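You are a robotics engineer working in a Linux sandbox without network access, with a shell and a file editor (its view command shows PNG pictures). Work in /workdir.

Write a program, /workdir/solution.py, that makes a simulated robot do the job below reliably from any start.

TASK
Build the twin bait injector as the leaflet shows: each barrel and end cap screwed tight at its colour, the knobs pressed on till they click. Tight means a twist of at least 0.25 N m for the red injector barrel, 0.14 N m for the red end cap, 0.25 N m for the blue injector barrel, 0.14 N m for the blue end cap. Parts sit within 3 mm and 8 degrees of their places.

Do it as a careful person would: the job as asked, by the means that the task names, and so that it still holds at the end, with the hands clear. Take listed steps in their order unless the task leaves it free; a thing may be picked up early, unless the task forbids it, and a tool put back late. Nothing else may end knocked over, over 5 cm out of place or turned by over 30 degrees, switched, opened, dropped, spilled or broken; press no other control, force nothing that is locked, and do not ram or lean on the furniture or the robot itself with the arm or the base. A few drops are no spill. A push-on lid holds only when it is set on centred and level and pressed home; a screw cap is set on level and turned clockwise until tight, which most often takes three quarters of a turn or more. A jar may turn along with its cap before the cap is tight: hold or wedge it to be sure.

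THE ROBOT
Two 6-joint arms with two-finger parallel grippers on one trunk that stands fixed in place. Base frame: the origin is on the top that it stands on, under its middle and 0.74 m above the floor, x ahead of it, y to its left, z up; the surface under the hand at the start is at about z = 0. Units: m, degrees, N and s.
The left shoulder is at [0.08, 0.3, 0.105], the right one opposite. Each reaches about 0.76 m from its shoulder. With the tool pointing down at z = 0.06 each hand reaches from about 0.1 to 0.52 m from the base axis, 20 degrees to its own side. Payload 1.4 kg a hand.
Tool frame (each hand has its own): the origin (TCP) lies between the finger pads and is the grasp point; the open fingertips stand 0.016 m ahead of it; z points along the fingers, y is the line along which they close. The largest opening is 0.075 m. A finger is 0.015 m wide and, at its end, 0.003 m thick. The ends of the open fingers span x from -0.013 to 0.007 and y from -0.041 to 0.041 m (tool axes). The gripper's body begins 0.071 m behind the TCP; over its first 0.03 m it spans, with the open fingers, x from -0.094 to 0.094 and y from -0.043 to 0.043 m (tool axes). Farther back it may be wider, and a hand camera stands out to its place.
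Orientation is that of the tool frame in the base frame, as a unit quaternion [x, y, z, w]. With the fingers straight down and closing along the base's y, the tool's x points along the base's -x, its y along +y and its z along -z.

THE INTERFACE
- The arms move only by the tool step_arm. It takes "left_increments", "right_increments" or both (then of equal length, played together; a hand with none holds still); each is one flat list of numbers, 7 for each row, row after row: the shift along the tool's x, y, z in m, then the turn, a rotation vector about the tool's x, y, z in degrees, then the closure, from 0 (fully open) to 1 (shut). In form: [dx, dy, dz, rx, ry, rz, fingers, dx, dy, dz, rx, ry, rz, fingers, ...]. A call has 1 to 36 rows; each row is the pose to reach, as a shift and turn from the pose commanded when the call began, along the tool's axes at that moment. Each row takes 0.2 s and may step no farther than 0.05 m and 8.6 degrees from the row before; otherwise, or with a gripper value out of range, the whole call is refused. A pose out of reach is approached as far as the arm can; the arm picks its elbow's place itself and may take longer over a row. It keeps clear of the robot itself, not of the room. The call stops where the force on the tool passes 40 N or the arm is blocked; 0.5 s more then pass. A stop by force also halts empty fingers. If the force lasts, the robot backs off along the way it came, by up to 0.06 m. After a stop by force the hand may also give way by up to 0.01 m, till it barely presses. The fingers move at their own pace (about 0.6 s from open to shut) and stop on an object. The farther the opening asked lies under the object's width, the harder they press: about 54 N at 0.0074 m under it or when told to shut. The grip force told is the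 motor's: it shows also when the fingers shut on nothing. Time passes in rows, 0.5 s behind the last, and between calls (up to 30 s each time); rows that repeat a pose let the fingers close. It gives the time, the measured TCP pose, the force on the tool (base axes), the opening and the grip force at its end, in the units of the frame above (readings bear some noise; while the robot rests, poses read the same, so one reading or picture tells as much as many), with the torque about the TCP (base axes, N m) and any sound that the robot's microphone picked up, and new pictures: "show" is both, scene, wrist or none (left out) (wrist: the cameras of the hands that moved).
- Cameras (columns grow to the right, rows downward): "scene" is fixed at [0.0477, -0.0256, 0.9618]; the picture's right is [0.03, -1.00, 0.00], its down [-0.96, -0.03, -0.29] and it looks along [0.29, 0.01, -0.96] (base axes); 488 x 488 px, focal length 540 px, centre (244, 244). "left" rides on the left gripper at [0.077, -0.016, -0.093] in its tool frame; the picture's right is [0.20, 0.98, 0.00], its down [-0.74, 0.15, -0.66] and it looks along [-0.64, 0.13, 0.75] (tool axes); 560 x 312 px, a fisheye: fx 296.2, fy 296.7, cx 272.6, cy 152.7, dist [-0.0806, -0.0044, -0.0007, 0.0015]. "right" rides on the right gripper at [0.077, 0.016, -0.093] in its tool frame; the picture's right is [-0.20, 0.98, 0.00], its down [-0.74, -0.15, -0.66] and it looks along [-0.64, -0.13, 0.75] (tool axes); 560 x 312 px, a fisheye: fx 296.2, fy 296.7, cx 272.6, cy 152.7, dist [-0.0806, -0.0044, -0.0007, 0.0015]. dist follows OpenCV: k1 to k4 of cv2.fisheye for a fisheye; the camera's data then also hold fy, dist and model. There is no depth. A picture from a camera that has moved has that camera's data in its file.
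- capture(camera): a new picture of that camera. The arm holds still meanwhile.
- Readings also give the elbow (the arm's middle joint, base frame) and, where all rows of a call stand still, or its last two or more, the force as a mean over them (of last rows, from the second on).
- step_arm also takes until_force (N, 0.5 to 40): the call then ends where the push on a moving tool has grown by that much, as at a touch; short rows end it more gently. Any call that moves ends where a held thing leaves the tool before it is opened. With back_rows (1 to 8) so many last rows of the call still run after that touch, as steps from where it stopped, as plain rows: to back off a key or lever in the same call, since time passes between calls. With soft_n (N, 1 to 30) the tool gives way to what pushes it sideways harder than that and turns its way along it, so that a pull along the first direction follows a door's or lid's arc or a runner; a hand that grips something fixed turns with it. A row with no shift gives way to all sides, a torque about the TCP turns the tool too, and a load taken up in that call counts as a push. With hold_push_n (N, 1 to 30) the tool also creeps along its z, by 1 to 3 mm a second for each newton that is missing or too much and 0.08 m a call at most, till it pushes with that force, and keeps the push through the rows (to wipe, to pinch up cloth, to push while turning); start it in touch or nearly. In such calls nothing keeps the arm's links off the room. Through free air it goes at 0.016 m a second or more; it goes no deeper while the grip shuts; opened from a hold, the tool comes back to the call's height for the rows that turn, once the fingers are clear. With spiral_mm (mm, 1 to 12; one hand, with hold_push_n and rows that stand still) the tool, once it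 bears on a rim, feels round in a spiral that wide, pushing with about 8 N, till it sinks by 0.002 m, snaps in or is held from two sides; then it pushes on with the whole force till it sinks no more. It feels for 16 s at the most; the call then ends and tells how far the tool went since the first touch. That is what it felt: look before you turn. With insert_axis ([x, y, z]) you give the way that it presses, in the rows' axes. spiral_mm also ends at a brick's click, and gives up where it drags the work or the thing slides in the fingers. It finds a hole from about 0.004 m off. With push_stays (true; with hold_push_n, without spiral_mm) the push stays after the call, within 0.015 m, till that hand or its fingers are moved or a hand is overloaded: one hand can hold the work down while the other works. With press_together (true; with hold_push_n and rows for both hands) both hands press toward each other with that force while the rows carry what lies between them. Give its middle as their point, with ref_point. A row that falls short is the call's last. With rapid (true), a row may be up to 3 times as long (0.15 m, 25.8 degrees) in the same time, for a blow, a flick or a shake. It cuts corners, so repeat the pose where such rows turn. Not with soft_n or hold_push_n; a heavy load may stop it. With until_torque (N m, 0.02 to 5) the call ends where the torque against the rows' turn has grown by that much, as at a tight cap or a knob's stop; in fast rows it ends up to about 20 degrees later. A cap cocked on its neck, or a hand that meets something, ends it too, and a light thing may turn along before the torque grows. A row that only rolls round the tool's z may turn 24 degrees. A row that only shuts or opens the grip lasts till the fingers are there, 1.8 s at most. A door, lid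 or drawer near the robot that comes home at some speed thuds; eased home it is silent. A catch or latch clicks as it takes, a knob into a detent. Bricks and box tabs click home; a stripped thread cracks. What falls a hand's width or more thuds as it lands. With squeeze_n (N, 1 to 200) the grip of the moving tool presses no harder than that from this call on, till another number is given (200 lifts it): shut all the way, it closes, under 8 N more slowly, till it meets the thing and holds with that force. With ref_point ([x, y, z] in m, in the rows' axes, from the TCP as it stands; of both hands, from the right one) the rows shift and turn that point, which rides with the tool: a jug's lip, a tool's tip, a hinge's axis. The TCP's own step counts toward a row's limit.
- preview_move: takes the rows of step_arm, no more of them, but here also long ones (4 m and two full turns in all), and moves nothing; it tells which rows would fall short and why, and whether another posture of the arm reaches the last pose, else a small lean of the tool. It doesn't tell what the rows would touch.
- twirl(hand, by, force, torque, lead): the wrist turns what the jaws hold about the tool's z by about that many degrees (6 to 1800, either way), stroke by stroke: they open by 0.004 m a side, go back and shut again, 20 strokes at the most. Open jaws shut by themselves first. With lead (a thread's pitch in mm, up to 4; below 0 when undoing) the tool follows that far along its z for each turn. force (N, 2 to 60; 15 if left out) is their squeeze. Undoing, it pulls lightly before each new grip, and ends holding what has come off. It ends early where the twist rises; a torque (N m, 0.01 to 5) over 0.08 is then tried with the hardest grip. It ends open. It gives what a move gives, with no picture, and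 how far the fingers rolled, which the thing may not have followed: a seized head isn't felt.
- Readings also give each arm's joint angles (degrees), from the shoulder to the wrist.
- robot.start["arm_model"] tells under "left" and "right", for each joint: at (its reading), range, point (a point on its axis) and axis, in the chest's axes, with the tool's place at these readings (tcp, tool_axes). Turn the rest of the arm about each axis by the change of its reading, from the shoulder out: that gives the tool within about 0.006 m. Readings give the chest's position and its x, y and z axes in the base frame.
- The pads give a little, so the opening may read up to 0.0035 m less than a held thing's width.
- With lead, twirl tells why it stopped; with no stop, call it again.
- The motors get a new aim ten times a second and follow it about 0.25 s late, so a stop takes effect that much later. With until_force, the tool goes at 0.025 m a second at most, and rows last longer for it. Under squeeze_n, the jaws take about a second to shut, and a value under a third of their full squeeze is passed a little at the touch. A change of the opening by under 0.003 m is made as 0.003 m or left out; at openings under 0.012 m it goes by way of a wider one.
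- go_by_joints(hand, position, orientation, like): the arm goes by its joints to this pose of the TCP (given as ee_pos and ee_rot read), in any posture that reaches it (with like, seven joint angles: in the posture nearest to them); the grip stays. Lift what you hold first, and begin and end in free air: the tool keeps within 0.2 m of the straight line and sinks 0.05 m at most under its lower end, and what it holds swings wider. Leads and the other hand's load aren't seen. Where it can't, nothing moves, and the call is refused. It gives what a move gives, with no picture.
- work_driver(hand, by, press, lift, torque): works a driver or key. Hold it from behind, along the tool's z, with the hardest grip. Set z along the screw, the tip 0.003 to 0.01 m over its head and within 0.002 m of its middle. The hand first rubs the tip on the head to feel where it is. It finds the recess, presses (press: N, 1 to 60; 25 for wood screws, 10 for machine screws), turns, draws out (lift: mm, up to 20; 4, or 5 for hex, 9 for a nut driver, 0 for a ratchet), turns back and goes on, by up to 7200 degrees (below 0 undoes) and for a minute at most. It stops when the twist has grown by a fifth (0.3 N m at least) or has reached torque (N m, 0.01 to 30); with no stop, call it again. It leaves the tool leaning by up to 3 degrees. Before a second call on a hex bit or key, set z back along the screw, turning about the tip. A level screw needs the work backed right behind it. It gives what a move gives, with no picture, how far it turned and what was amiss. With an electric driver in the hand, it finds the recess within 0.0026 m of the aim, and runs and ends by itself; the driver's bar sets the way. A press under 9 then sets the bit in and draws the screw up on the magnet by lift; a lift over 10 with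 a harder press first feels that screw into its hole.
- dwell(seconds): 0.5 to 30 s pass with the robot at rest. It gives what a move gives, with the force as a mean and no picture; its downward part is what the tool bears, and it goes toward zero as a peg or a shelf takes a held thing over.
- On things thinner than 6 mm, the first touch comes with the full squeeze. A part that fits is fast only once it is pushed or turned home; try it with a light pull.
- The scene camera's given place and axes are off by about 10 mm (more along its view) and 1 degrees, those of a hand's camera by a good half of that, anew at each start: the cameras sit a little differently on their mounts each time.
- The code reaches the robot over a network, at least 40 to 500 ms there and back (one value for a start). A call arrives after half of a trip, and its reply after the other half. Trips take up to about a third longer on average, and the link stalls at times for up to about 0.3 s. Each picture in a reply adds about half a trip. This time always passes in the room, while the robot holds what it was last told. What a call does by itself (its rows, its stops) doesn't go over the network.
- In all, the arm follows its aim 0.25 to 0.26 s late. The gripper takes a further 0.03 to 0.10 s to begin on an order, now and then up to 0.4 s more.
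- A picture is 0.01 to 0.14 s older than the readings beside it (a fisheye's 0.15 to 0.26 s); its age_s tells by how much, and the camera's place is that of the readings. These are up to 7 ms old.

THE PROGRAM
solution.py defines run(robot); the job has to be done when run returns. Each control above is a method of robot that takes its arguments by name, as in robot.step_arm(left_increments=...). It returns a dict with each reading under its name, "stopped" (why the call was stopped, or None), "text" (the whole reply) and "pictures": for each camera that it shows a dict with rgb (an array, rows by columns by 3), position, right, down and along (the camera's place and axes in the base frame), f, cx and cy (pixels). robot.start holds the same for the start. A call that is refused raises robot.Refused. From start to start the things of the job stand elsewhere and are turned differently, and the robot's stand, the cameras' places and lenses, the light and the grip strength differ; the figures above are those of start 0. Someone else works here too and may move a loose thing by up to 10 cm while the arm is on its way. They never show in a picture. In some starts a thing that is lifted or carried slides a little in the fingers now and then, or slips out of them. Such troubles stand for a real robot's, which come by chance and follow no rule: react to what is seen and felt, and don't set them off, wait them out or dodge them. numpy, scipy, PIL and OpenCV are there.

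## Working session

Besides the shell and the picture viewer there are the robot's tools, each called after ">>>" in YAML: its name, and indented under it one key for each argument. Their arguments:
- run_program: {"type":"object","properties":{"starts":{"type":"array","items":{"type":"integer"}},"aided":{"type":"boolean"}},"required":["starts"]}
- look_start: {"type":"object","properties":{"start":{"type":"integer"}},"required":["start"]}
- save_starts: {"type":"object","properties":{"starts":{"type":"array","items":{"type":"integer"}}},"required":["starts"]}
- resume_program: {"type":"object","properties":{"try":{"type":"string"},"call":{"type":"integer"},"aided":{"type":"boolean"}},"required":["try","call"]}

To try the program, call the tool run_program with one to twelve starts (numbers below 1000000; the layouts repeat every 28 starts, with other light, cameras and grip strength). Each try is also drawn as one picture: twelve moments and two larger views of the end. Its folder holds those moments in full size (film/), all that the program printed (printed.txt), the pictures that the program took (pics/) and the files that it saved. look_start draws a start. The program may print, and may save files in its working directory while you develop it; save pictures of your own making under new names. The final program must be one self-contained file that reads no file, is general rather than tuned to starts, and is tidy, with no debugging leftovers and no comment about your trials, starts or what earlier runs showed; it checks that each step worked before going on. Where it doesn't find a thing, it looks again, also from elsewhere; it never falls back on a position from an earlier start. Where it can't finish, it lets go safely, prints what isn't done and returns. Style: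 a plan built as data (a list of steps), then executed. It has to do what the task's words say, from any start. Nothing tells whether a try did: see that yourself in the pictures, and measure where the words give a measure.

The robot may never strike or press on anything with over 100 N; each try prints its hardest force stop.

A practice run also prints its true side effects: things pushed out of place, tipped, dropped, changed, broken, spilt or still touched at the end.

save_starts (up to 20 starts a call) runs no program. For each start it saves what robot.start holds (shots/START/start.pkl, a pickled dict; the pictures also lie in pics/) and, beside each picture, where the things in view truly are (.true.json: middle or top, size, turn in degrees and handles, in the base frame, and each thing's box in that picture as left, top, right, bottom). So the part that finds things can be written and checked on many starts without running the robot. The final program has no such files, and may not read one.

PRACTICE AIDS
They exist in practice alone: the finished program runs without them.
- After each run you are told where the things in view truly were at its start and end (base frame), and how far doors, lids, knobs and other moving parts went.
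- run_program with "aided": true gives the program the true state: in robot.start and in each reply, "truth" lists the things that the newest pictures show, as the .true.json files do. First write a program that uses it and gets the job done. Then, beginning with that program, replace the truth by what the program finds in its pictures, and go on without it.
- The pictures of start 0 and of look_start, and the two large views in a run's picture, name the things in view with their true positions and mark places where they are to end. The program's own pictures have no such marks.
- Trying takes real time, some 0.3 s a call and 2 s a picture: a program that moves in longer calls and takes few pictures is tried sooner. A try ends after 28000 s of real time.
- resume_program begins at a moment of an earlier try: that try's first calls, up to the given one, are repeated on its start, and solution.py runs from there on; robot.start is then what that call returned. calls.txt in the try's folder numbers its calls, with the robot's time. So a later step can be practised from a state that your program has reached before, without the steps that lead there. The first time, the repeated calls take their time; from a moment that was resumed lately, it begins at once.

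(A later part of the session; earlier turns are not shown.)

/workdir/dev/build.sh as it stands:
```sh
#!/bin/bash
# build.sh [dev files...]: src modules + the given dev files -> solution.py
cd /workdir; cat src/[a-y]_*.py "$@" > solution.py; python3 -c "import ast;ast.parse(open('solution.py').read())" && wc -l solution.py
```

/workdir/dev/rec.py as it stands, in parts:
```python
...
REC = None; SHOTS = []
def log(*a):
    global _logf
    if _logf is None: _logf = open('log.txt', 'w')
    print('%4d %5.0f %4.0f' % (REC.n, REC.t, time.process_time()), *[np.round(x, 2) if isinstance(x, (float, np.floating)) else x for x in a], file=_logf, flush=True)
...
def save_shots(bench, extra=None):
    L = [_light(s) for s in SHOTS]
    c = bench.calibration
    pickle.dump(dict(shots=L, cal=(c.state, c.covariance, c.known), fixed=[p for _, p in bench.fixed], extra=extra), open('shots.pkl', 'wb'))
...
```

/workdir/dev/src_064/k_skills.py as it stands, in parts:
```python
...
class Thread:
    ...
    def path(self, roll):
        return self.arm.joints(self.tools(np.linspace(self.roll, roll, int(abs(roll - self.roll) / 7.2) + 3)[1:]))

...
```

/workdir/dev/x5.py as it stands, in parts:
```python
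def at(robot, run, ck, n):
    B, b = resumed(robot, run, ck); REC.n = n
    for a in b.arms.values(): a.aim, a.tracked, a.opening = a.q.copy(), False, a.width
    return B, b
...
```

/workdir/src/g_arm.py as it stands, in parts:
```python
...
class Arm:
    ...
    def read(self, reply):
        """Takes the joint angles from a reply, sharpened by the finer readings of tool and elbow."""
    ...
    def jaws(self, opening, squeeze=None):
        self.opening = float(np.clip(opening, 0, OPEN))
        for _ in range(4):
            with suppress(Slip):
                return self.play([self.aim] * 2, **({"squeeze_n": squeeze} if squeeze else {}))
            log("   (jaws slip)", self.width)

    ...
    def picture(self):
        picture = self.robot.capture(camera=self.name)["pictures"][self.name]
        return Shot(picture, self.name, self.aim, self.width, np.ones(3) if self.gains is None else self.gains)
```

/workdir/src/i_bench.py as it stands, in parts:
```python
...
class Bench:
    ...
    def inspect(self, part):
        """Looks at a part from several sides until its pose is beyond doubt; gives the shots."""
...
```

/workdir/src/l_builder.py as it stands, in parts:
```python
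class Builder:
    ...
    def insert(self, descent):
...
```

```bash
cd /workdir; cat src/i_bench.py; cat src/k_skills.py
```

```text
# ---------------------------------------------------------------- what is known of the bench

PARK = np.array([20, 0, 85, 60, 0, 0.0])
SURVEY = np.array([[33, 5, 88, 70, -35, 110], [30, -25, 110, 85, -35, 110], [15, -10, 100, 70, -35, 110],
                   [-8, 5, 88, 85, -20, 45], [-22, 5, 88, 85, -20, 45], [-30, -10, 100, 85, 0, 0],
                   [-30, 5, 88, 85, 35, -110], [-10, 5, 88, 85, 35, -110], [5, -18, 105, 85, 35, -110],
                   [10, -10, 100, 85, 0, 0]], float)
HIGH_SURVEY = np.array([[0, 5, 90, 80, 40, -80], [-8, 5, 88, 85, 45, -90], [-15, -25, 115, 85, 40, -110], [-45, -30, 115, 80, 30, -110],
                        [-25, -25, 98, 70, 0, 0], [-10, -15, 110, 55, -40, 90], [10, -30, 115, 80, -30, 110],
                        [10, -15, 110, 75, -40, 100], [20, 0, 95, 75, -50, 60]], float)
LEANS = [(0, 0)] + [(lean, way) for lean in (20, 40, 60) for way in range(0, 360, 30)]
VIEW_TURNS = np.array([rz(way) @ ry(lean) @ rz(roll) @ DOWN for lean, way in LEANS for roll in range(0, 360, 20)])


def mirrored(q, side):
    return q * [side, 1, 1, 1, side, side]


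def clear_of_fingers(points):
    """Whether points in a hand camera's frame are in its picture, above or beside the open fingers."""
    across, down = np.degrees(np.moveaxis(np.arcsin(unit(points)[..., :2]), -1, 0))
    return (points[..., 2] > 0) & (np.abs(across) < 45) & (-25 < down) & (down < np.where(np.abs(across) > 24, 16, -8))


class Bench:
    """The arms, and what their cameras have shown of the things on the table."""

    def __init__(self, robot):
        self.calibration = Calibration()
        self.arms = {name: Arm(robot, name, self.calibration) for name in SIDES}
        self.arms["left"].mate, self.arms["right"].mate = self.arms["right"], self.arms["left"]
        self.parts = parts_list()
        self.fixed, self.clutter = [(MAST, np.eye(4))], np.zeros(EXTENT, np.float32)
        self.overview, self.sweeps, self.surveyed = [], 0, False
        self.random, self.setbacks = np.random.default_rng(0), 0

    def whim(self, count):
        """Random merits that grow with the setbacks in a step, so that a new try goes another way."""
        return 0.6 * min(self.setbacks, 3) * self.random.normal(size=count)

    @property
    def block(self):
        return self.calibration.landmark("block")

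    def seat(self, part):
        return self.block @ part.seat

    def loose(self, *but):
        return [(part.kind.shape, part.pose) for part in self.parts.values() if part.pose is not None and part not in but]

    def things(self, *but):
        landmarks = [(LANDMARKS[name], self.calibration.landmark(name)) for name in sorted(self.calibration.known)
                     if name not in but]
        return self.fixed + landmarks + self.loose(*but)

    def obstacles(self, *but, beside=None):
        things = self.things(*but, *(arm.held for arm in self.arms.values()))
        return Obstacles(things + (beside.keep_out() if beside else []), self.clutter)

    def ground(self):
        """What loose parts can rest on."""
        slabs = [(SLAB, self.calibration.landmark(f"{name} board")) for name in SIDES]
        fitted = [(part.kind.shape, part.pose) for part in self.parts.values() if part.fitted is not None]
        return Obstacles(slabs + [(BLOCK, self.block)] + fitted, 0 * self.clutter, widened=False)

    def wake(self):
        """Raises the hands and learns how each camera sits, from the fingers seen against the wall."""
        for arm in self.arms.values():
            arm.follow(arm.paced([arm.q, arm.q - [0, 10, 0, 0, 0, 0], np.array([arm.q[0], *PARK[1:]])]), rest=0)
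            arm.aim, arm.tracked = mirrored(PARK, arm.side), False
            arm.retrack()
            for swing in (0, -12, 5, -25):
                arm.follow(arm.paced([arm.q, mirrored(PARK + [swing, 0, 0, 0, 0, 0], arm.side)]))
                if self.calibration.fit_fingers(arm.picture()) > 0.6:
                    break

    def sweep(self, arm):
        """Pictures of one side of the table; later sweeps keep higher, and differ from one another."""
        shots, building = [], any(part.handled for part in self.parts.values())
        postures = HIGH_SURVEY if building or self.sweeps % 4 > 1 else SURVEY
        swing = (0, 4, -4)[self.sweeps // 2 % 3]
        self.sweeps += 1
        for q in mirrored(postures + [swing, 0, 0, 0, 0, 0], arm.side):
            arm.follow(arm.paced([arm.q, q]))
            shots.append(arm.picture())
        arm.follow(arm.paced([arm.q, mirrored(PARK, arm.side)]), rest=0)
        if arm.gains is None:
            casts = [cast for cast in map(table_cast, (shot.raw for shot in shots)) if cast is not None]
            arm.gains = np.median(casts, 0) if casts else np.ones(3)
        for shot in shots:
            shot.gains = arm.gains
            shot.settle(*self.calibration.place(shot, self.calibration.state))
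        return shots

    def find_landmarks(self, names, shots):
        """Finds these landmarks anew; a place whose edges do not fit is passed over for the next best."""
        calibration, others = self.calibration, self.fixed + self.loose()
        for shot in shots:
            shot.ignore()
        allowed = {name: Obstacles(self.fixed, 0 * self.clutter).height(GRID, 16) == 0 for name in names}
        state, covariance = calibration.state.copy(), calibration.covariance.copy()
        for _ in range(4):
            calibration.state, calibration.covariance = state.copy(), covariance.copy()
            for name in names:
                found = (seek_block(shots, allowed[name]) if name == "block"
                         else seek_board(shots, allowed[name], SIDES[name.split()[0]]))
                calibration.set_landmark(name, *found[1:], (12, 12, 5))
            calibration.update(shots, others)
            doubtful = [name for name in names if sum(shot.shares.get(name, 0) > 0.6 for shot in shots) < 2]
            if not doubtful:
                return
            for name in doubtful:
                allowed[name] &= norm(GRID - calibration.landmark(name)[:2, 3]) > 30
        calibration.state, calibration.covariance = state, covariance
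        calibration.known -= set(names)
        raise Failure(f"the {doubtful[0]} was not found")

    def survey(self):
        """Looks over the whole table for the first time."""
        shots = self.overview = [shot for arm in self.arms.values() for shot in self.sweep(arm)]
        self.find_landmarks(["left board", "right board"], shots)
        self.fixed = [(MAST, np.eye(4)), (LEAFLET, seek_leaflet(shots))]
        self.find_landmarks(["block"], shots)
        for part in self.parts.values():
            part.pose = None if part.home is None else self.calibration.landmark(f"{part.side} board") @ part.home
        self.take_stock(shots)
        for kind in ("insert", "knob"):
            left, right = (self.parts[f"{kind} at {colour}"] for colour in ("red", "blue"))
            if (0 if left.pose is None else left.pose[1, 3]) < (0 if right.pose is None else right.pose[1, 3]):
                left.pose, right.pose = right.pose, left.pose
        self.surveyed = True

    def resurvey(self):
        """Looks over the table again and finds anew whatever is not where it was."""
        self.overview = []
        for arm in self.arms.values():
            self.park(arm)
        shots = self.overview = [shot for arm in self.arms.values() for shot in self.sweep(arm)]
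        self.calibration.update(shots, self.loose())
        for name in [name for name in LANDMARKS if sum(shot.shows(name) for shot in shots) < 2]:
            before = self.calibration.landmark(name)
            self.find_landmarks([name], shots)
            for part in self.parts.values():
                if part.pose is not None and LANDMARKS[name].distance(apply(inv(before), [*part.centre[:2], 10])) < 0:
                    part.pose = self.calibration.landmark(name) @ inv(before) @ part.pose
        self.take_stock(shots)

    def take_stock(self, shots):
        """Finds the parts that are not yet fitted, and then what else is in the way."""
        missing = [part for part in self.parts.values() if part.fitted is None and not self.confirm(part, shots)]
        for part in missing:
            part.pose = None
        for part in missing:
            self.seek(part, shots)
        for shot in shots:
            shot.ignore()
        self.clutter = seek_clutter(shots, self.things())

    def lookalikes(self, part):
        """What else has the part's colour, and the leaflet, which has them all."""
        family = {"black": "dark", "grey": "pale"}
        things = self.things(part) + [(mark, self.block) for mark in BLOCK_MARKS]
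        things += [(shape, self.calibration.landmark(f"{name} board")) for name, shape in SOCKETS.items()]
        wanted = family.get(part.kind.shape.colour, part.kind.shape.colour)
        return self.fixed + [(shape, pose) for shape, pose in things if family.get(shape.colour, shape.colour) == wanted]

    def confirm(self, part, shots, sigma=(2, 2, 1, 1, 1, 2), reaches=(3, 3, 2, 1.5)):
        """Whether the shots show the part about where it is thought to be; its pose is refined if so."""
        if part.pose is None:
            return False
        for shot in shots:
            shot.ignore()
        shots = shots_of(part.centre, shots, 5) if len(shots) > 1 else shots
        pose, share = fit_pose(part.kind.shape, part.pose, shots, self.things(part), sigma, reaches)
        part.score = share
        if share > 0.4:
            part.pose = pose
        return share > 0.4

    def seek(self, part, shots, least=0.25):
        """Searches the shots for a part, less eagerly where a close look has missed it; true if it is found."""
        walls = Obstacles([], self.clutter, widened=False)
        for shot in shots:
            shot.ignore(self.lookalikes(part))
            shot.mask = shot.mask * (walls.height(shot.footprints()) < 200)
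        trust = 1.0 * ((GRID[..., 0] > 90) & (walls.distances(200) > 40))
        for place in part.missed_at:
            trust[norm(GRID - place[:2]) < 22] *= 0.7
        score, pose = seek_part(part.kind, shots, self.things(part), self.ground(), trust)
        part.score = score
        log("  seek", part.name, score, None if pose is None else pose[:3, 3])
        part.pose = pose if score > least else None
        return part.pose is not None

    def look(self, arm):
        shot = arm.picture()
        if arm.held:
            arm.held.pose = arm.tool @ arm.grip
        self.calibration.update([shot], self.loose() + arm.mate.hand())
        log("  look", {name: round(float(share), 2) for name, share in shot.shares.items()}, self.calibration.state[self.calibration.index["block"]])
        for part in self.parts.values():
            if part.fitted is not None:
                part.pose = self.block @ part.fitted
        if arm.held:
            arm.held.pose = shot.tool @ arm.grip
        shot.ignore()
        return shot

    def arms_for(self, point):
        """The arms that may work at a point, the nearer one first."""
        return sorted((arm for arm in self.arms.values() if point[1] * arm.side > -170), key=lambda arm: -point[1] * arm.side)

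    def park(self, arm):
        """Takes an arm to its resting place; with a wide berth of the other arm, if there is room for one."""
        goal = mirrored(PARK, arm.side)
        if np.abs(arm.aim - goal).max() > 3:
            try:
                arm.travel(goal, self.obstacles(beside=arm.mate), rest=0)
            except NoWay:
                arm.travel(goal, Obstacles(self.things(arm.held) + arm.mate.hand(), self.clutter), rest=0)

    def use(self, arm):
        """Gets the other arm out of this one's way."""
        self.park(arm.mate)
        return arm

    def inspect(self, part):
        """Looks at a part from several sides until its pose is beyond doubt; gives the shots."""
        kind, shots, place = part.kind, [], part.centre
        arm = self.use(self.arms_for(place)[0])
        for slant in (50, 50, 20, 55, 40):
            try:
                shots.append(self.view(arm, place, 120 + kind.shape.radius, shots, [part], slant))
            except NoWay:
                break
            shots[-1].ignore(self.lookalikes(part))
            if len(shots) > 1:
                fits = identify(kind, place, shots[-4:], self.things(part), self.ground(), [part.pose])
                merit, pose = fits[0]
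                rival = max([other for other, odd in fits if angle_between(odd[:3, 2], pose[:3, 2]) > 25], default=0)
                log("inspect", part.name, len(shots), merit, rival, pose[:3, 3], angle_between(pose[:3, 2], UP), heading(pose[:3, 2]))
                if merit > 0.62 - 0.03 * len(shots) and merit - rival > 0.21 - 0.035 * len(shots):
                    part.pose = kind.levelled(pose)
                    return shots
                if merit < 0.25:
                    break
                place = apply(pose, kind.shape.centre)
        part.pose = None
        return shots

    def locate(self, part):
        """Makes sure of where a part lies, and searches for it if it is not where it was."""
        shots = []
        for _ in range(6):
            if part.pose is None and not (shots and self.seek(part, shots, 0.25 if shots is self.overview else 0.42)):
                self.resurvey()
                shots = self.overview
            if part.pose is None:
                continue
            place, close = part.centre, self.inspect(part)
            if part.pose is not None:
                under = np.kron(norm(GRID - part.centre[:2]) < part.kind.shape.radius + 12, np.ones((CELL, CELL), bool))
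                self.clutter[under & (self.clutter < 200)] = 0
                part.missed_at = []
                return
            part.missed_at.append(place)
            shots = shots or close
        raise Failure(f"the {part.name} was not found")

    def view(self, arm, point, distance, earlier=(), but=(), slant=40, heights=(0,)):
        """Takes a picture of a point from about this distance, and from another side than earlier shots.

        What is at the given heights over the point is kept in the picture too, as far as can be.
        """
        mount, obstacles = self.calibration.mount(arm.name), self.obstacles(beside=arm.mate)
        turns, aside, farther = (grid.ravel() for grid in np.meshgrid(np.arange(len(VIEW_TURNS)), (0, -25, 25), (1, 1.2, 1.5, 1.9)))
        rays = apply(twist(np.outer(aside, [0, 0, 0, *mount[:3, 1]])), unit([0, 0, 60] - mount[:3, 3]))
        tools = VIEW_TURNS[turns]
        sights = -np.einsum("nij,nj->ni", tools[:, :3, :3], rays)
        eyes = point + sights * distance * farther[:, None]
        tools[:, :3, 3] = eyes - apply(tools, mount[:3, 3])
        q = arm.joints(tools)
        merit = (-distance * farther / 30 - np.abs(q - arm.q).max(1) / 60 - np.abs(aside) / 30
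                 - np.abs(angle_between(sights, UP) - slant) / 12 + self.whim(len(q)) / 2)
        merit += 5 * clear_of_fingers(apply(inv(tools @ mount), point + np.outer(heights, UP))).mean(1)
        merit -= 4 * leaning_back(weight_torques(arm.side, q))
        if earlier:
            merit += np.min([np.minimum(angle_between(sights, shot.camera[:3, 3] - point), 65) for shot in earlier], 0) / 10
        if arm.mate.held:
            merit -= 6 * np.abs(sights @ arm.mate.tool[:3, 1]) ** 2
        order = np.flatnonzero(joint_room(q) > 4)
        order = order[np.argsort(-merit[order])]
        spots = point + 6 * np.vstack([np.eye(3), -np.eye(3)[:2]])
        screens = [(shape, inv(pose)) for shape, pose in self.things(*but) + arm.mate.hand()]

        def hidden(k):
            return max(shape.hides(apply(back, spots), apply(back, eyes[k]), start=0.06).sum() for shape, back in screens)

        for most in (1, 3):
            roomy = (k for batch in np.array_split(order, len(order) // 40 + 1)
                     for k in batch[arm.room(q[batch], arm.cloud(), obstacles, 12) >= 11])
            for k in islice((k for k in roomy if hidden(k) <= most), 6):
                with suppress(NoWay):
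                    arm.travel(q[k], obstacles)
                    return self.look(arm)
        raise NoWay("no free view was found")


# ---------------------------------------------------------------- handling

BLOCK_WEIGHT, BLOCK_WIDTH = 11.0, 48.5
BLOCK_SKIN = skin(BLOCK.solids[:2], 8.0)
SCREWING = {"barrel": (32.7, 77.0, 40.0), "cap": (41.6, 16.0, 60.0)}
BLOCK_GRIPS = np.array([rz(end) @ shift(along, 0, 28 + abs(tilt) / 6) @ DOWN @ rz(spin) @ ry(tilt)
                        for along, spin, tilt in ((17, 0, 0), (17, 0, 18), (20, 0, -18), (23, 180, 18)) for end in (0, 180)])


def block_is_handy(x, y, yaw):
    """Whether the block stands where the hands can turn both end caps."""
    return 186 < x < 250 - 0.3 * abs(y) and abs(y) < 58 and abs(abs(wrap(yaw)) - 90) < 20


def between_fingers(grip, kind):
    """The grip once the closing fingers have centred the part and squared it to their faces."""
    middle = apply(grip, kind.shape.centre)
    axis = unit(grip[:3, 2] * [1, 0, 1])
    across = np.array([0, 1 if kind.round else np.sign(grip[1, 1]), 0])
    return frame(np.transpose([np.cross(across, axis), across, axis]), middle * [1, 0, 1]) @ shift(*-kind.shape.centre)


class Descent:
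    """The line along which a held part goes down to its seat, in the spin of a given pose."""

    def __init__(self, bench, arm, pose):
        self.bench, self.arm, self.part = bench, arm, arm.held
        self.spin = inv(self.seat) @ pose
        self.spin[2, 3], self.aside = 0, np.zeros(2)

    @property
    def seat(self):
        return self.bench.seat(self.part)

    @property
    def height(self):
        return (inv(self.seat) @ self.arm.tool @ self.arm.grip)[2, 3]

    def tool(self, height):
        return self.seat @ shift(*self.aside, height) @ self.spin @ inv(self.arm.grip)

    def settle(self, height, within, tries, above):
        self.arm.settle(self.tool(height), within, tries, above, self.arm.grip[:3, 3])


class Thread:
    """The poses of a hand that turns a part about the axis of its seat, by their clockwise roll."""

    def __init__(self, bench, arm, part):
        self.bench, self.arm, self.part = bench, arm, part
        self.width, self.height, self.hover, self.aside = *SCREWING[part.kind.name], 0.0
        self.obstacles = bench.obstacles(part)
        rolls = np.arange(-129, 130, 3.0)
        q = arm.joints(self.tools(rolls))
        sound = joint_room(q) > 5.5
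        sound[sound] = arm.room(q[sound], hand_cloud(arm.side, self.width + 11), self.obstacles, 4) >= 7
        run = max((run[sound[run]] for run in np.split(np.arange(len(rolls)), np.flatnonzero(~sound))), key=len)
        if len(run) < 12:
            raise NoWay(f"the {arm.name} hand has no room to turn the {part.name}")
        self.first, self.last = rolls[run[[0, -1]]]
        self.easiest = np.clip(0, self.first, self.last - 20)

    @property
    def axis(self):
        place = self.bench.seat(self.part)[:3, 3]
        return shift(*place) @ rz(heading(place - [60, 300 * self.arm.side, 0]))

    @property
    def roll(self):
        return -heading(-(inv(self.axis) @ self.arm.tool)[:3, 0])

    def tools(self, rolls):
        return self.axis @ rz(-np.asarray(rolls)) @ shift(self.aside, 0, self.height) @ DOWN

    def path(self, roll):
        return self.arm.joints(self.tools(np.linspace(self.roll, roll, int(abs(roll - self.roll) / 7.2) + 3)[1:]))

    def release(self):
        self.arm.jaws(self.width + 11)
        self.arm.retrack()

    def grip(self, roll, squeeze):
        """Rolls the open fingers round the part and closes them on it."""
        arm, self.aside = self.arm, 0.0
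        arm.follow(self.path(roll), rest=3)
        self.bench.calibration.loosen("block", (0.5, 0.5, 0.4))
        self.bench.look(arm)
        if norm(arm.tool[:3, 3] - self.tools(roll)[:3, 3]) > 1.5:
            arm.settle(self.tools(roll), 1.0, 3)
        arm.jaws(0, squeeze)
        if not -4 < arm.width - self.width < 2:
            raise Failure(f"the {self.part.name} was not gripped for turning")
        self.aside = (rz(self.roll) @ inv(self.axis) @ arm.tool)[0, 3]

    def stroke(self):
        """Turns the part as far as the hand can; false if the twist rises first."""
        try:
            self.arm.follow(self.path(self.roll + 2.5), rest=1, force=-2 * UP)
            self.arm.follow(self.path(self.last), rest=0, force=-2 * UP, until_torque=0.13)
        except (Resistance, Slip):
            return False
        return True

    def tighten(self, twist):
        """Leans on the part and strains the wrist to well over this twist; true if the part withstands it."""
        arm, borne = self.arm, []
        for share in (1.2, 1.8) + (2.4,) * 6:
            here, ahead = arm.joints(self.tools(self.roll + np.array([0, 5])))
            with suppress(Slip):
                arm.play([here + np.clip((ahead - here) / 0.15, -1, 1) * LAG + arm.loading(here, -10 * UP, -share * twist * UP)] * 3)
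            if not arm.tracked:
                break
            borne.append((arm.q[5] - arm.aim[5] - LAG[5]) * STIFFNESS[5] / twist)
            log("   tighten", share, borne[-1], self.roll, arm.reply[arm.name + "_ft_torque"], arm.reply["text"].split("chest axes")[1][62:])
            if sum(np.array(borne) > 1.7) >= 2:
                break
        return sum(np.array(borne) > 1.35) >= 2
```

```bash
cd /workdir; cat dev/lg.sh dev/sm.sh dev/crop.py; ls runs | tail -15; grep -n "ring" runs/067_start95/log.txt | head -40; sed -n 135,150p runs/067_start95/calls.txt | cut -c1-250
```

```text
#!/bin/bash
# lg.sh RUN [pattern to drop]: compact log
for f in /workdir/runs/$1*/log.txt; do echo "== $f"; grep -v "look {\|${2:-zzzz}" $f | cut -c1-220 | sed 's/\(settle \[[^]]*\]\).*/\1/; s/  */ /g'; done
#!/bin/bash
# sm.sh RUNS...: one summary per run
for r in "$@"; do for d in /workdir/runs/$r*; do f=$d/log.txt; echo "== $(basename $d) steps $(grep -c CHECKPOINT $f) last: $(tail -1 $f | cut -c1-60) dips $(grep -c dipped $f) plans $(grep -c ' plan ' $f) checks $(grep -c ' check ' $f)"; grep -A${CTX:-0} "TROUBLE" $f | grep -v '^--' | cut -c1-200; grep "heard" $f | grep -v snap | awk '{printf "%s:%s ",$1,$5} END {if (NR) print ""}'; done; done
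# crop.py run n1,n2,.. x y z [half] [zoom]: crops of these shots about a base-frame point
exec(open('/workdir/dev/off.py').read())
ns=[int(v) for v in sys.argv[2].split(',')]; cal,S,D=load(sys.argv[1],lambda n:n in ns); P=np.array(sys.argv[3:6],float); h=int(sys.argv[6]) if len(sys.argv)>6 else 55; z=float(sys.argv[7]) if len(sys.argv)>7 else 3; ims=[]
for s in S:
    if s.n in ns:
        im=np.pad(np.clip(s.raw*s.gains,0,255).astype(np.uint8),((h,h),(h,h),(0,0))); c=np.clip(s.pixels(P).astype(int),0,[559,311])
        im=np.ascontiguousarray(cv2.resize(im[c[1]:c[1]+2*h,c[0]:c[0]+2*h],None,fx=z,fy=z,interpolation=cv2.INTER_CUBIC)); cv2.putText(im,'%d %s'%(s.n,s.name[0]),(5,18),0,.6,(255,255,0),2); ims.append(im)
k=min(len(ims),4); ims+=[ims[0]*0]*(-len(ims)%k)
cv2.imwrite('/workdir/v/a.png',np.vstack([np.hstack(ims[i:i+k]) for i in range(0,len(ims),k)])[...,::-1])
064_start82
065_start82
066_start64
067_start101
067_start102
067_start104
067_start85
067_start88
067_start90
067_start91
067_start94
067_start95
067_start96
067_start98
067_start99
11:  50   100   37 STEP bring block
19:  62   163   38 CHECKPOINT 62 bring block 210
71: 120   296   47 STEP fit ring at red
74: 125   309   48 inspect ring at red 2 0.84 0 [326.13 279.53  20.72] 0.18 39.48
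75: 125   309   48 plan ring at red left 1.77 True [209.36  28.74  58.2 ] [   0.5   -13.63   21.63   -0.   -178.46   23.49]
77: 127   314   48 take ring at red 0.77 [-0.  0.  0.] [-1.08  0.05 -0.1 ]
92: 148   358   55 check ring at red 0.32 [ 0.74  0.46 -0.05  4.84  1.83  0.  ] ('T', [209, 29, 90], 5)
95: 151   368   59 check ring at red 0.42 [-0.69  0.98  0.62 10.17 12.09  1.39] ('T', [209, 29, 90], 6)
96: 154   376   60 TROUBLE fit ring at red Failure('the ring at red does not sit in its place') 
97: 197   470   63   seek ring at red 0.37 [207.94  25.17  48.59]
101: 197   470   69 STEP fit ring at red
105: 201   485   71 check ring at red 0.42 [ 0.25  0.07 -0.67 -0.36 -1.63 -0.  ] ('T', [211, 26, 49], 55)
108: 204   493   72 check ring at red 0.61 [ 0.87 -1.52 12.5  -5.7  40.98  0.05] ('T', [211, 26, 49], 55)
124: 224   545   75 check ring at red 0.46 [-0.17 -0.47  6.46 -4.78  4.07 -0.24] ('T', [214, 25, 49], 55)
127: 227   552   78 check ring at red 0.43 [ 0.03  0.76 12.57 -2.35 37.67 -0.08] ('T', [214, 25, 49], 55)
140: 244   593   81 check ring at red 0.39 [-1.13  0.65  2.99  1.13  8.51 -0.18] ('T', [218, 28, 49], 56)
143: 247   599   82 check ring at red 0.5 [  1.1    1.95  12.96 -37.86  22.76   0.1 ] ('T', [218, 28, 49], 56)
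155: 263   635   83 check ring at red 0.62 [  1.96   3.11  14.68 -46.39  22.22  -0.09] ('T', [219, 29, 49], 56)
158: 266   639   84 check ring at red 0.6 [  1.94   3.    14.74 -46.84  21.63  -0.08] ('T', [219, 29, 49], 56)
175: 291   709   89 inspect ring at red 2 0.66 0 [213.16  27.33  48.5 ] 55.63 -23.6
190: 313   763   94 inspect ring at red 2 0.52 0 [212.94  26.61  48.29] 56.92 -25.05
192: 315   769   94 inspect ring at red 3 0.52 0 [213.04  26.86  48.06] 57.14 -24.53
194: 317   774   95 inspect ring at red 4 0.55 0 [213.16  26.91  48.4 ] 56.02 -23.88
209: 339   836  101 inspect ring at red 2 0.49 -0.08 [213.16  26.76  47.97] 56.72 -23.67
211: 341   842  102 inspect ring at red 3 0.56 0 [213.06  26.74  47.98] 56.62 -23.79
226: 363   902  108 inspect ring at red 2 0.59 0 [213.09  27.01  48.4 ] 56.81 -23.81
241: 385   959  112 inspect ring at red 2 0.51 0 [213.02  27.13  48.76] 57.16 -23.74
243: 387   964  113 inspect ring at red 3 0.6 0 [213.03  26.97  48.5 ] 57.26 -23.42
257: 406  1016  116 TROUBLE fit ring at red Failure('the ring at red could not be taken the right way') 
258: 449  1110  119 STEP fit ring at red
262: 453  1118  120 check ring at red 0.33 [ 0.13  1.39 -2.35  2.89  0.99 -0.06] ('T', [219, 29, 49], 56)
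265: 456  1125  121 check ring at red 0.41 [-1.58  0.1   2.8  -3.73  4.4  -0.07] ('T', [219, 29, 49], 56)
268: 461  1140  123 inspect ring at red 2 0.66 0 [213.09  27.    48.49] 57.32 -23.47
285: 487  1210  128 inspect ring at red 2 0.48 0 [213.08  26.27  48.14] 56.2 -24.43
287: 489  1216  128 inspect ring at red 3 0.56 0 [213.09  26.53  48.17] 56.54 -23.96
288: 489  1216  128 TROUBLE fit ring at red NoWay('no grip was found for the ring at red') 
289: 532  1310  132 STEP fit ring at red
293: 536  1318  135 check ring at red 0.44 [ 0.09  0.55 -1.36  0.98  0.39  0.  ] ('T', [219, 29, 49], 56)
296: 539  1328  136 check ring at red 0.6 [ -1.44   3.24  13.34 -49.82  22.26  -0.08] ('T', [219, 29, 49], 56)
310: 557  1372  139 check ring at red 0.43 [ 0.69  0.26 -1.87 -2.02  1.14  0.  ] ('T', [219, 30, 49], 55)
135 331.2 s step_arm
136 333.7 s step_arm
137 334.0 s capture
138 344.0 s step_arm
139 344.3 s capture
140 345.8 s step_arm
141 349.0 s step_arm
142 349.4 s capture
143 349.9 s capture
144 353.4 s step_arm
145 354.9 s step_arm
146 357.9 s step_arm
147 358.2 s capture
148 358.9 s capture
149 360.0 s capture
150 368.2 s step_arm
```

```bash
cd /workdir; grep -n "RING\|INSERT\|BOSS\|BODY_TOP\|FINGER" src/b_shapes.py src/a_geo.py | cut -c1-230; sed -n 78,96p runs/067_start95/log.txt | cut -c1-200; cat src/e_find.py | sed -n 1,75p
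```

```text
src/b_shapes.py:85:BOSS_X, BOSS_TOP, BODY_TOP, BOARD_TOP, INSERT_TOP = 34.25, 48.0, 33.2, 12.0, 57.0
src/b_shapes.py:88:    [box(-80, 80, -49.9, 49.9, 0, 9.6), box(-58.5, 58.5, -24.25, 24.25, 0, BODY_TOP), box(-6, 6, -44, 0, 14, 27),
src/b_shapes.py:89:     cylinder(12, 30, BOSS_TOP, x=-BOSS_X), cylinder(12, 30, BOSS_TOP, x=BOSS_X)],
src/b_shapes.py:91:    [(rectangle(-80, 80, -49.9, 49.9, 9.6), 1, "off table"), (rectangle(-58.5, 58.5, -24.25, 24.25, BODY_TOP), 1, ""),
src/b_shapes.py:94:     (circle(6.15, BOSS_TOP, x=-BOSS_X), 1, ""), (circle(6.15, BOSS_TOP, x=BOSS_X), 1, "")],
src/b_shapes.py:133:INSERT = Shape([cylinder(8.9, 11, 18.9), lathe((3.9, 0), (4.9, 1.1), (4.9, 12))], "brass",
src/b_shapes.py:135:RING = Shape([cylinder(18, 0.4, 4)], "orange", [(circle(12.9, 4), 1, ""), (circle(12.9, 0.4), -1, "")])
src/b_shapes.py:144:FINGER_OUTLINE = np.array([(-53.2, 2.75, -38.2), (-25.65, 0.7, -8), (-5.14, -0.02, 14.87), (5.71, 0.28, 15.61),
src/b_shapes.py:146:FINGER_TIP = np.array([(-5.2, 0, 15.5), (6.4, 0, 15.9), (-5.2, 2.9, 15.5), (6.5, 2.9, 15.9),
src/b_shapes.py:148:FINGER_ROOT = np.vstack([FINGER_TIP[4:], [(-60, 3.3, -45.7), (-60, 22, -45.7), (6.8, 23.4, -50),
src/b_shapes.py:151:FINGERS = {side: Shape([FINGER_TIP * [1, side, 1], FINGER_ROOT * [1, side, 1]], edged=0) for side in (1, -1)}
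src/b_shapes.py:155:    return [(shape, tool @ shift(y=side * opening / 2)) for side, shape in FINGERS.items()]
src/b_shapes.py:182:FINGER_SKIN = np.vstack([FINGER_TIP, skin([FINGER_TIP], 3.5), FINGER_ROOT, skin([FINGER_ROOT], 9)])
 129   319   48   settle [ 0.16  0.1  -0.21] [ 0.14 -0.   -0.14 -0.08  0.01  0.12]
 131   323   48   gripped 6.0 11.0 6.6 [ 0.    0.    0.    0.   -0.   19.99]
 134   328   49   look {'block': 1.0, 'left board': 0.91} [209.43  -5.39 -89.76]
 134   328   49   held 0.81 [ 0.3   0.11 -1.78  2.44  0.37 -0.31]
 137   334   49   look {'block': 0.94, 'left board': 1.0} [209.5   -5.45 -89.75]
 139   344   54   look {'block': 0.95} [209.38  -5.42 -89.78]
 139   344   54   held 0.84 [-0.56 -0.43  0.19  0.02 -0.54  0.15]
 141   349   54   settle [ 0.34  1.03 -0.39] [ 0.1  -0.01 -0.15 -0.06 -0.06  0.14]
 142   349   54   look {'block': 0.93, 'left board': 1.0} [209.4   -5.45 -89.78]
 143   349   54   look {'block': 0.95} [209.34  -5.44 -89.79]
 143   349   54   held 0.79 [ 0.46  0.44 -0.25 -0.02  0.43 -0.13]
 144   353   54   settle [ 0.4   0.13 -0.9 ] [ 0.15 -0.11 -0.08 -0.09 -0.14  0.17]
 147   358   54   look {'block': 0.93, 'left board': 1.0} [209.41  -5.66 -89.77]
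 148   358   54   look {'block': 0.96} [209.19  -5.58 -89.8 ]
 148   358   55 check ring at red 0.32 [ 0.74  0.46 -0.05  4.84  1.83  0.  ] ('T', [209, 29, 90], 5)
 149   358   55   look {'block': 0.94, 'left board': 1.0} [209.25  -5.6  -89.79]
 151   368   58   look {'block': 0.93, 'right board': 0.8} [209.26  -5.52 -89.76]
 151   368   59 check ring at red 0.42 [-0.69  0.98  0.62 10.17 12.09  1.39] ('T', [209, 29, 90], 6)
 154   376   60 TROUBLE fit ring at red Failure('the ring at red does not sit in its place') 


# ---------------------------------------------------------------- finding things

CORNER, EXTENT, CELL = np.array([-40, -740]), np.array([780, 1480]), 4
GRID = CORNER + (np.moveaxis(np.indices(EXTENT // CELL), 0, -1) + 0.5) * CELL


def floor_views(shots, colour, z):
    """For each shot, how well it sees each place at height z, and how much that looks like a colour."""
    points = np.dstack([GRID, np.full(GRID.shape[:2], z)])
    for shot in shots:
        uv, steepness = shot.pixels(points), np.maximum(unit(shot.camera[:3, 3] - points)[..., 2], 0).astype(np.float32) ** 3
        yield steepness * sample(shot.mask, uv), sample(shot.layer(colour), uv)


def floor_map(shots, colour, z):
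    total, weights = 0.0, 1e-2
    for weight, likeness in floor_views(shots, colour, z):
        total, weights = total + weight * likeness, weights + weight
    return total / weights


def best_placement(shots, patches, allowed=True, yaws=range(0, 360, 6)):
    """Where a flat pattern of (colour, height, weight, outline, hole) fits best: score, x, y and yaw."""
    maps = {key: floor_map(shots, *key) for key in {patch[:2] for patch in patches}}
    half = int(max(norm(outline[:, :2]).max() for _, _, _, outline, _ in patches) / CELL) + 2
    best = (-np.inf,)
    for yaw in yaws:
        score = 0.0
        for colour, z, weight, *outlines in patches:
            kernel = np.zeros((2 * half + 1,) * 2, np.float32)
            for outline, value in zip(outlines, (1, 0)):
                if outline is not None:
                    corners = (apply(rz(yaw), outline)[:, 1::-1] / CELL + half) * 16
                    cv2.fillConvexPoly(kernel, corners.round().astype(np.int32), value, shift=4)
            score = score + weight * cv2.filter2D(maps[colour, z], -1, kernel / kernel.sum())
        score = np.where(allowed, score, -np.inf)
        cell = np.unravel_index(score.argmax(), score.shape)
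        best = max(best, (score[cell], *GRID[cell], yaw))
    return best


def seek_block(shots, allowed):
    base = rectangle(-80, 80, -50, 50, 0)
    return best_placement(shots, [
        ("grey", 33, 0.25, rectangle(-56, 56, -22, 22, 0), None),
        ("table", 10, -0.5, base, None),
        ("red patch", 10, 0.25, rectangle(-56, -30, -45, -32, 0), None),
        ("blue patch", 10, 0.25, rectangle(30, 56, -45, -32, 0), None),
        ("table", 10, 0.25, rectangle(-100, 100, -70, 70, 0), base * 1.1)], allowed)


def seek_board(shots, allowed, side):
    top = rectangle(-75, 75, -117, 117, 0)
    return best_placement(shots, [
        ("wood", 10, 1.0, top, None),
        ("wood", 10, -1.0, rectangle(-95, 95, -137, 137, 0), top),
        ("orange", 22, 0.3, circle(22, 0, -38 * side, -35), None)], allowed & (GRID[..., 1] * side > 0))


def seek_leaflet(shots):
    patches = [("table", 10, 1.0, rectangle(-30, -5, -210, 210, 0), None)]
    for z in (10, 33, 90):
        depth = z * CARD[2, 0] / CARD[2, 2]
        face = rectangle(depth, depth + 12, -210, 210, 0)
        patches += [("table", z, -0.6, face, None), ("paper", z, 0.3, face, None),
                    ("table", z, 0.2, rectangle(depth, depth + 12, -235, 235, 0), face)]
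    _, x, y, yaw = best_placement(shots, patches, (GRID[..., 0] > 330) & (np.abs(GRID[..., 1]) < 350), range(-45, 46, 3))
    return fit_pose(LEAFLET, shift(x, y) @ rz(yaw), shots, [], (10, 10, 1, 0.2, 0.2, 3), (16, 10, 6, 4))[0]


def seek_clutter(shots, things):
    """A height map of whatever else covers the table, and of the walls that may stand at its edges."""
    views = list(floor_views(shots, "table", 10))
```

```bash
cd /workdir; cp -r src dev/src_067; grep -n "def fit_pose" -A48 src/c_vision.py src/d_calib.py src/e_find.py | cut -d- -f3- | cut -c1-170 | head -80; cat > dev/x6.py <<'EOF'
def ringtruth(arm):
    arm.picture(); L = [t for t in REC.last.get('truth') or [] if 'seal' in t['name'] and 'size' in t and abs(t['centre'][0]-0.209)<0.04 and abs(t['centre'][1]-0.029)<0.04]
    return [([round(v*1000,1) for v in t['centre']], t['tilt']) for t in L]
def run(robot):
    B, b = at(robot, '067_start95', 120, 144); arm = b.arms['left']; arm.opening = 4.5
    try:
        log('before', arm.width, ringtruth(arm))
        for k in range(4):
            arm.jaws(15); log('open', arm.width, ringtruth(arm))
            REC.dwell(seconds=2); log('dwell', ringtruth(arm))
            arm.jaws(4.5); log('shut', arm.width, arm.force, ringtruth(arm))
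    finally: save_shots(b)
EOF
dev/build.sh dev/rec.py dev/x6.py
```

```text
src/e_find.py:88:def fit_pose(shape, pose, shots, others, sigma, reaches, axes=np.eye(3), slack=0.5):
    """Fits a shape's edges to the shots; gives its pose and the share of its edges that was found.

    Sigma is the doubt about the given pose, along and about the axes; slack is that of the cameras' places.
    """
    pivot = frame(axes, apply(pose, shape.centre))
    doubts = np.concatenate([sigma, np.full(3 * len(shots), slack)])
    unknowns, prior = np.zeros(len(doubts)), np.diag(1 / doubts ** 2)
    seen_from = [(inv(shot.camera), others + fingers_at(shot.tool, shot.opening)) for shot in shots]
    seen_from = [(view, [(other, view @ place) for other, place in near]) for view, near in seen_from]
    groups, sought = [], 0
    for reach in reaches:
        poses = pivot @ twist(unknowns[:6] + 1e-3 * np.vstack([np.zeros(6), np.eye(6)])) @ inv(pivot) @ pose
        change = untwist(inv(poses[0]) @ poses[1:]).T / 1e-3
        groups, sought = [], 0
        for k, (shot, (view, near)) in enumerate(zip(shots, seen_from)):
            own = slice(6 + 3 * k, 9 + 3 * k)
            found, offsets, count = shot.edges(shape, view @ shift(*unknowns[own]) @ poses[0], reach, near)
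            rows = np.zeros((len(found), len(unknowns)))
            rows[:, :6], rows[:, own] = found @ change, found[:, :3] @ poses[0, :3, :3].T
            groups.append((rows, offsets))
            sought += count
        unknowns += robust_step(groups, prior, unknowns, reach)[0]
    share = sum(np.sum(np.abs(offsets) < 0.7) for _, offsets in groups) / max(sought, 12)
    return pivot @ twist(unknowns[:6]) @ inv(pivot) @ pose, share


def refit_pose(shape, pose, shots, others, sigma, axes=np.eye(3)):
    """Fits a shape that should be about where it was; only if that fails does it look farther, and from poses around."""
    best = fit_pose(shape, pose, shots, others, sigma, (3, 3, 2, 1.5), axes, 0.15)
    if best[1] > 0.65:
        return best
    wide = np.multiply(sigma, 3)
    best = max([best] + [fit_pose(shape, pose, shots, others, wide, reaches, axes, 0.15)
                         for reaches in ((7, 5, 3, 2, 1.5), (18, 12, 8, 5, 3, 2, 1.5))], key=lambda fit: fit[1])
    if best[1] > 0.62:
        return best
    pivot = frame(axes, apply(pose, shape.centre))
    around = pivot @ twist(np.random.default_rng(0).uniform(-1.7, 1.7, (14, 6)) * wide) @ inv(pivot)
    starts = np.concatenate([around, shift(z=np.array([-32, -24, -16, -8, 8, 16]))]) @ pose
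    far = max((fit_pose(shape, start, shots, others, wide, (7, 5, 3, 2, 1.5), axes, 0.15) for start in starts), key=lambda fit: fit[1])
    return far if far[1] > best[1] + 0.1 else best
2734 solution.py
```

>>> resume_program:
  try: "067_start95"
  call: 144
  aided: true

```text
start 95: the program crashed; ended at 354 s after 0 calls; force stops 0; side effects: twin seal red is still touched; picture: runs/068_start95/film.png
truly, at the start (base frame, m): blending block middle [0.294, 0.01, 0.024], turned -134.0 degrees; nozzle insert middle [0.461, 0.17, 0.01], turned 137.0 degrees; seal ring middle [0.326, 0.282, 0.023], turned -83.0 degrees; plunger rod middle [0.457, 0.222, 0.067], turned -83.0 degrees; barrel brace middle [0.274, 0.238, 0.024], turned -83.0 degrees; nozzle insert middle [0.306, -0.382, 0.01], turned 121.0 degrees; seal ring middle [0.347, -0.296, 0.023], turned -96.0 degrees; plunger rod middle [0.477, -0.233, 0.067], turned -96.0 degrees; link bar middle [0.294, -0.253, 0.024], turned -96.0 degrees; red injector barrel middle [0.572, 0.316, 0.019], turned -166.0 degrees; red end cap middle [0.386, 0.29, 0.02], turned -83.0 degrees; push knob middle [0.363, 0.132, 0.011], turned -5.0 degrees; blue injector barrel middle [0.469, -0.308, 0.055], turned -96.0 degrees; blue end cap middle [0.408, -0.302, 0.02], turned -96.0 degrees; push knob middle [0.408, -0.19, 0.023], turned 82.0 degrees; injector parts board middle [0.365, 0.249, 0.012], turned -83.0 degrees
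truly, at the end (base frame, m): blending block middle [0.214, -0.003, 0.024], turned -89.0 degrees; nozzle insert middle [0.214, 0.032, 0.048], turned 156.0 degrees; seal ring middle [0.213, 0.031, 0.057], turned -109.0 degrees; plunger rod middle [0.457, 0.222, 0.067], turned -83.0 degrees; barrel brace middle [0.274, 0.237, 0.024], turned -83.0 degrees; nozzle insert middle [0.214, -0.037, 0.048], turned -165.0 degrees; seal ring middle [0.347, -0.296, 0.023], turned -96.0 degrees; plunger rod middle [0.477, -0.233, 0.067], turned -96.0 degrees; link bar middle [0.294, -0.253, 0.024], turned -96.0 degrees; red injector barrel middle [0.572, 0.316, 0.019], turned -166.0 degrees; red end cap middle [0.386, 0.29, 0.02], turned -83.0 degrees; push knob middle [0.363, 0.132, 0.011], turned -5.0 degrees; blue injector barrel middle [0.469, -0.308, 0.055], turned -96.0 degrees; blue end cap middle [0.408, -0.302, 0.02], turned -96.0 degrees; push knob middle [0.408, -0.19, 0.023], turned 82.0 degrees; injector parts board middle [0.385, -0.262, 0.012], turned -96.0 degrees
Traceback (most recent call last):
  File "solution.py", line 2727, in run
    B, b = at(robot, '067_start95', 120, 144); arm = b.arms['left']; arm.opening = 4.5
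           ^^
NameError: name 'at' is not defined
```

```bash
cd /workdir; head -8 dev/x5.py | sed -n 1,8p > /tmp/at.txt; python3 - <<'EOF'
s=open('/workdir/dev/x5.py').read()
head=s[:s.index('def run(robot)')]
print(head)
open('/workdir/dev/at.py','w').write(head)
EOF
dev/build.sh dev/rec.py dev/at.py dev/x6.py
```

```text
def at(robot, run, ck, n):
    B, b = resumed(robot, run, ck); REC.n = n
    for a in b.arms.values(): a.aim, a.tracked, a.opening = a.q.copy(), False, a.width
    return B, b

2738 solution.py
```

>>> resume_program:
  try: "067_start95"
  call: 144
  aided: true

```text
start 95: the program ran to its end; ended at 382 s after 25 calls; force stops 0; side effects: none; picture: runs/069_start95/film.png
truly, at the start (base frame, m): blending block middle [0.294, 0.01, 0.024], turned -134.0 degrees; nozzle insert middle [0.461, 0.17, 0.01], turned 137.0 degrees; seal ring middle [0.326, 0.282, 0.023], turned -83.0 degrees; plunger rod middle [0.457, 0.222, 0.067], turned -83.0 degrees; barrel brace middle [0.274, 0.238, 0.024], turned -83.0 degrees; nozzle insert middle [0.306, -0.382, 0.01], turned 121.0 degrees; seal ring middle [0.347, -0.296, 0.023], turned -96.0 degrees; plunger rod middle [0.477, -0.233, 0.067], turned -96.0 degrees; link bar middle [0.294, -0.253, 0.024], turned -96.0 degrees; red injector barrel middle [0.572, 0.316, 0.019], turned -166.0 degrees; red end cap middle [0.386, 0.29, 0.02], turned -83.0 degrees; push knob middle [0.363, 0.132, 0.011], turned -5.0 degrees; blue injector barrel middle [0.469, -0.308, 0.055], turned -96.0 degrees; blue end cap middle [0.408, -0.302, 0.02], turned -96.0 degrees; push knob middle [0.408, -0.19, 0.023], turned 82.0 degrees; injector parts board middle [0.365, 0.249, 0.012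], turned -83.0 degrees
truly, at the end (base frame, m): blending block middle [0.214, -0.003, 0.024], turned -89.0 degrees; nozzle insert middle [0.214, 0.032, 0.048], turned 156.0 degrees; seal ring middle [0.213, 0.032, 0.044], turned -136.0 degrees; plunger rod middle [0.457, 0.222, 0.067], turned -83.0 degrees; barrel brace middle [0.274, 0.237, 0.024], turned -83.0 degrees; nozzle insert middle [0.214, -0.037, 0.048], turned -165.0 degrees; seal ring middle [0.347, -0.296, 0.023], turned -96.0 degrees; plunger rod middle [0.477, -0.233, 0.067], turned -96.0 degrees; link bar middle [0.294, -0.253, 0.024], turned -96.0 degrees; red injector barrel middle [0.572, 0.316, 0.019], turned -166.0 degrees; red end cap middle [0.386, 0.29, 0.02], turned -83.0 degrees; push knob middle [0.363, 0.132, 0.011], turned -5.0 degrees; blue injector barrel middle [0.469, -0.308, 0.055], turned -96.0 degrees; blue end cap middle [0.408, -0.302, 0.02], turned -96.0 degrees; push knob middle [0.408, -0.19, 0.023], turned 82.0 degrees; injector parts board middle [0.385, -0.262, 0.012], turned -96.0 degrees
```

```bash
cd /workdir; cat runs/069*/log.txt
```

```text
 145   353    1 before 6.0 [([213.0, 31.0, 57.0], 0)]
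 147   355    1 open 15.0 [([210.0, 28.0, 60.0], 5)]
 149   359    1 dwell [([211.0, 28.0, 60.0], 5)]
 151   361    1 shut 3.9 0.1 [([213.0, 32.0, 44.0], 27)]
 153   362    1 open 15.0 [([213.0, 32.0, 44.0], 27)]
 155   366    1 dwell [([213.0, 32.0, 44.0], 27)]
 157   368    1 shut 3.9 0.0 [([213.0, 32.0, 44.0], 27)]
 159   369    1 open 14.7 [([213.0, 32.0, 44.0], 27)]
 161   373    1 dwell [([213.0, 32.0, 44.0], 27)]
 163   375    1 shut 3.6 0.1 [([213.0, 32.0, 44.0], 27)]
 165   377    1 open 14.7 [([213.0, 32.0, 44.0], 27)]
 167   380    1 dwell [([213.0, 32.0, 44.0], 27)]
 169   382    1 shut 5.4 0.0 [([213.0, 32.0, 44.0], 27)]
```

```bash
cd /workdir; python3 - <<'EOF'
import glob,re,collections
R=collections.defaultdict(list)
for f in sorted(glob.glob('runs/06[47]_*/log.txt')):
    for l in open(f):
        m=re.search(r'check (.*?) ([\d.]+) \[(.*?)\](.*)',l)
        if m:
            v=list(map(float,m.group(3).split())); k=[w for w in m.group(1).split() if w not in('red','blue','at')][0]
            if abs(v[0])<2.5 and abs(v[1])<2.5 and abs(v[3])<7 and abs(v[4])<7 and -2<v[2]<6: R[k].append((float(m.group(2)),f[5:17].split('/')[0][-6:],re.findall(r'-?\d+',m.group(4))[2:]))
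for k,L in R.items():
    L.sort(); print(k,len(L),'median',L[len(L)//2][0],[(a,b,'/'.join(c)) for a,b,c in L if a>0.4][:12])
EOF
```

```text
insert 45 median 0.76 [(0.59, 'tart69', '48/0'), (0.6, 'tart58', '48/0'), (0.62, 'tart69', '48/0'), (0.63, 'tart99', '48/0'), (0.65, 'tart90', '48/0'), (0.66, 'tart85', '48/0'), (0.68, 'tart59', '48/0'), (0.71, 'tart81', '48/0'), (0.71, 'tart81', '48/0'), (0.71, 'tart94', '48/0'), (0.73, 'art102', '48/0'), (0.73, 'tart58', '48/0')]
ring 50 median 0.71 [(0.41, 'tart95', '49/56'), (0.42, 'tart95', '49/55'), (0.43, 'tart95', '49/55'), (0.44, 'tart82', '44/29'), (0.44, 'tart95', '49/56'), (0.45, 'tart82', '44/29'), (0.65, 'art104', '36/0'), (0.65, 'tart58', '36/0'), (0.65, 'tart82', '36/0'), (0.66, 'tart61', '36/0'), (0.66, 'tart75', '36/0'), (0.68, 'tart59', '36/0')]
barrel 80 median 0.78 [(0.64, 'art104', '85/0'), (0.64, 'tart56', '85/0'), (0.64, 'tart81', '85/0'), (0.65, 'tart99', '85/0'), (0.66, 'tart69', '85/0'), (0.66, 'tart72', '85/0'), (0.67, 'tart56', '85/0'), (0.67, 'tart81', '85/0'), (0.67, 'tart85', '85/0'), (0.7, 'art101', '85/0'), (0.7, 'art102', '85/0'), (0.7, 'tart59', '85/0')]
brace 20 median 0.87 [(0.78, 'tart81', '84/0'), (0.8, 'tart88', '84/0'), (0.8, 'tart98', '84/0'), (0.81, 'tart56', '84/0'), (0.82, 'tart69', '84/0'), (0.84, 'tart91', '84/0'), (0.84, 'tart99', '84/0'), (0.85, 'tart58', '84/0'), (0.86, 'tart65', '84/0'), (0.86, 'tart85', '84/0'), (0.87, 'art102', '84/0'), (0.87, 'tart72', '84/0')]
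rod 42 median 0.7 [(0.59, 'tart59', '112/0'), (0.6, 'art104', '112/0'), (0.6, 'art104', '112/0'), (0.6, 'tart56', '112/0'), (0.6, 'tart59', '112/0'), (0.6, 'tart61', '112/0'), (0.6, 'tart81', '112/0'), (0.61, 'tart56', '112/0'), (0.62, 'tart94', '112/0'), (0.62, 'tart99', '112/0'), (0.63, 'tart91', '112/0'), (0.65, 'tart56', '112/0')]
cap 80 median 0.79 [(0.52, 'tart59', '126/0'), (0.68, 'tart59', '121/0'), (0.7, 'tart91', '121/0'), (0.71, 'art101', '121/0'), (0.71, 'tart75', '121/0'), (0.72, 'tart58', '121/0'), (0.72, 'tart94', '121/0'), (0.72, 'tart96', '126/0'), (0.72, 'tart99', '126/0'), (0.73, 'tart56', '126/0'), (0.73, 'tart59', '126/0'), (0.73, 'tart81', '126/0')]
link 22 median 0.83 [(0.52, 'tart58', '163/12'), (0.68, 'tart88', '153/0'), (0.73, 'tart56', '153/0'), (0.73, 'tart72', '153/0'), (0.77, 'tart85', '153/0'), (0.77, 'tart99', '153/180'), (0.8, 'tart91', '153/0'), (0.81, 'tart61', '153/0'), (0.81, 'tart96', '153/0'), (0.82, 'tart90', '153/0'), (0.83, 'tart65', '153/0'), (0.83, 'tart75', '153/0')]
knob 41 median 0.78 [(0.64, 'tart72', '168/0'), (0.65, 'tart72', '168/0'), (0.67, 'tart72', '168/0'), (0.68, 'tart65', '168/0'), (0.69, 'tart56', '168/0'), (0.69, 'tart85', '168/0'), (0.7, 'art101', '168/0'), (0.7, 'tart81', '168/0'), (0.7, 'tart88', '168/0'), (0.7, 'tart91', '168/0'), (0.71, 'tart61', '168/0'), (0.72, 'tart94', '168/0')]
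```

```bash
cd /workdir; cat > /tmp/e.py <<'EOF'
import sys; sys.path.insert(0,'/workdir/dev')
from ed import *
f='l_builder'
import inspect, ed; print(inspect.getsource(ed))
EOF
python3 /tmp/e.py
```

```text
def sub(path, old, new, count=1):
    path = '/workdir/src/' + path; t = open(path).read(); assert old in t, (path, old[:60]); open(path, 'w').write(t.replace(old, new, count))
def cut(path, start, end, new):
    path = '/workdir/src/' + path; t = open(path).read(); i = t.index(start); j = t.index(end, i) if end else len(t); open(path, 'w').write(t[:i] + new + t[j:])
```

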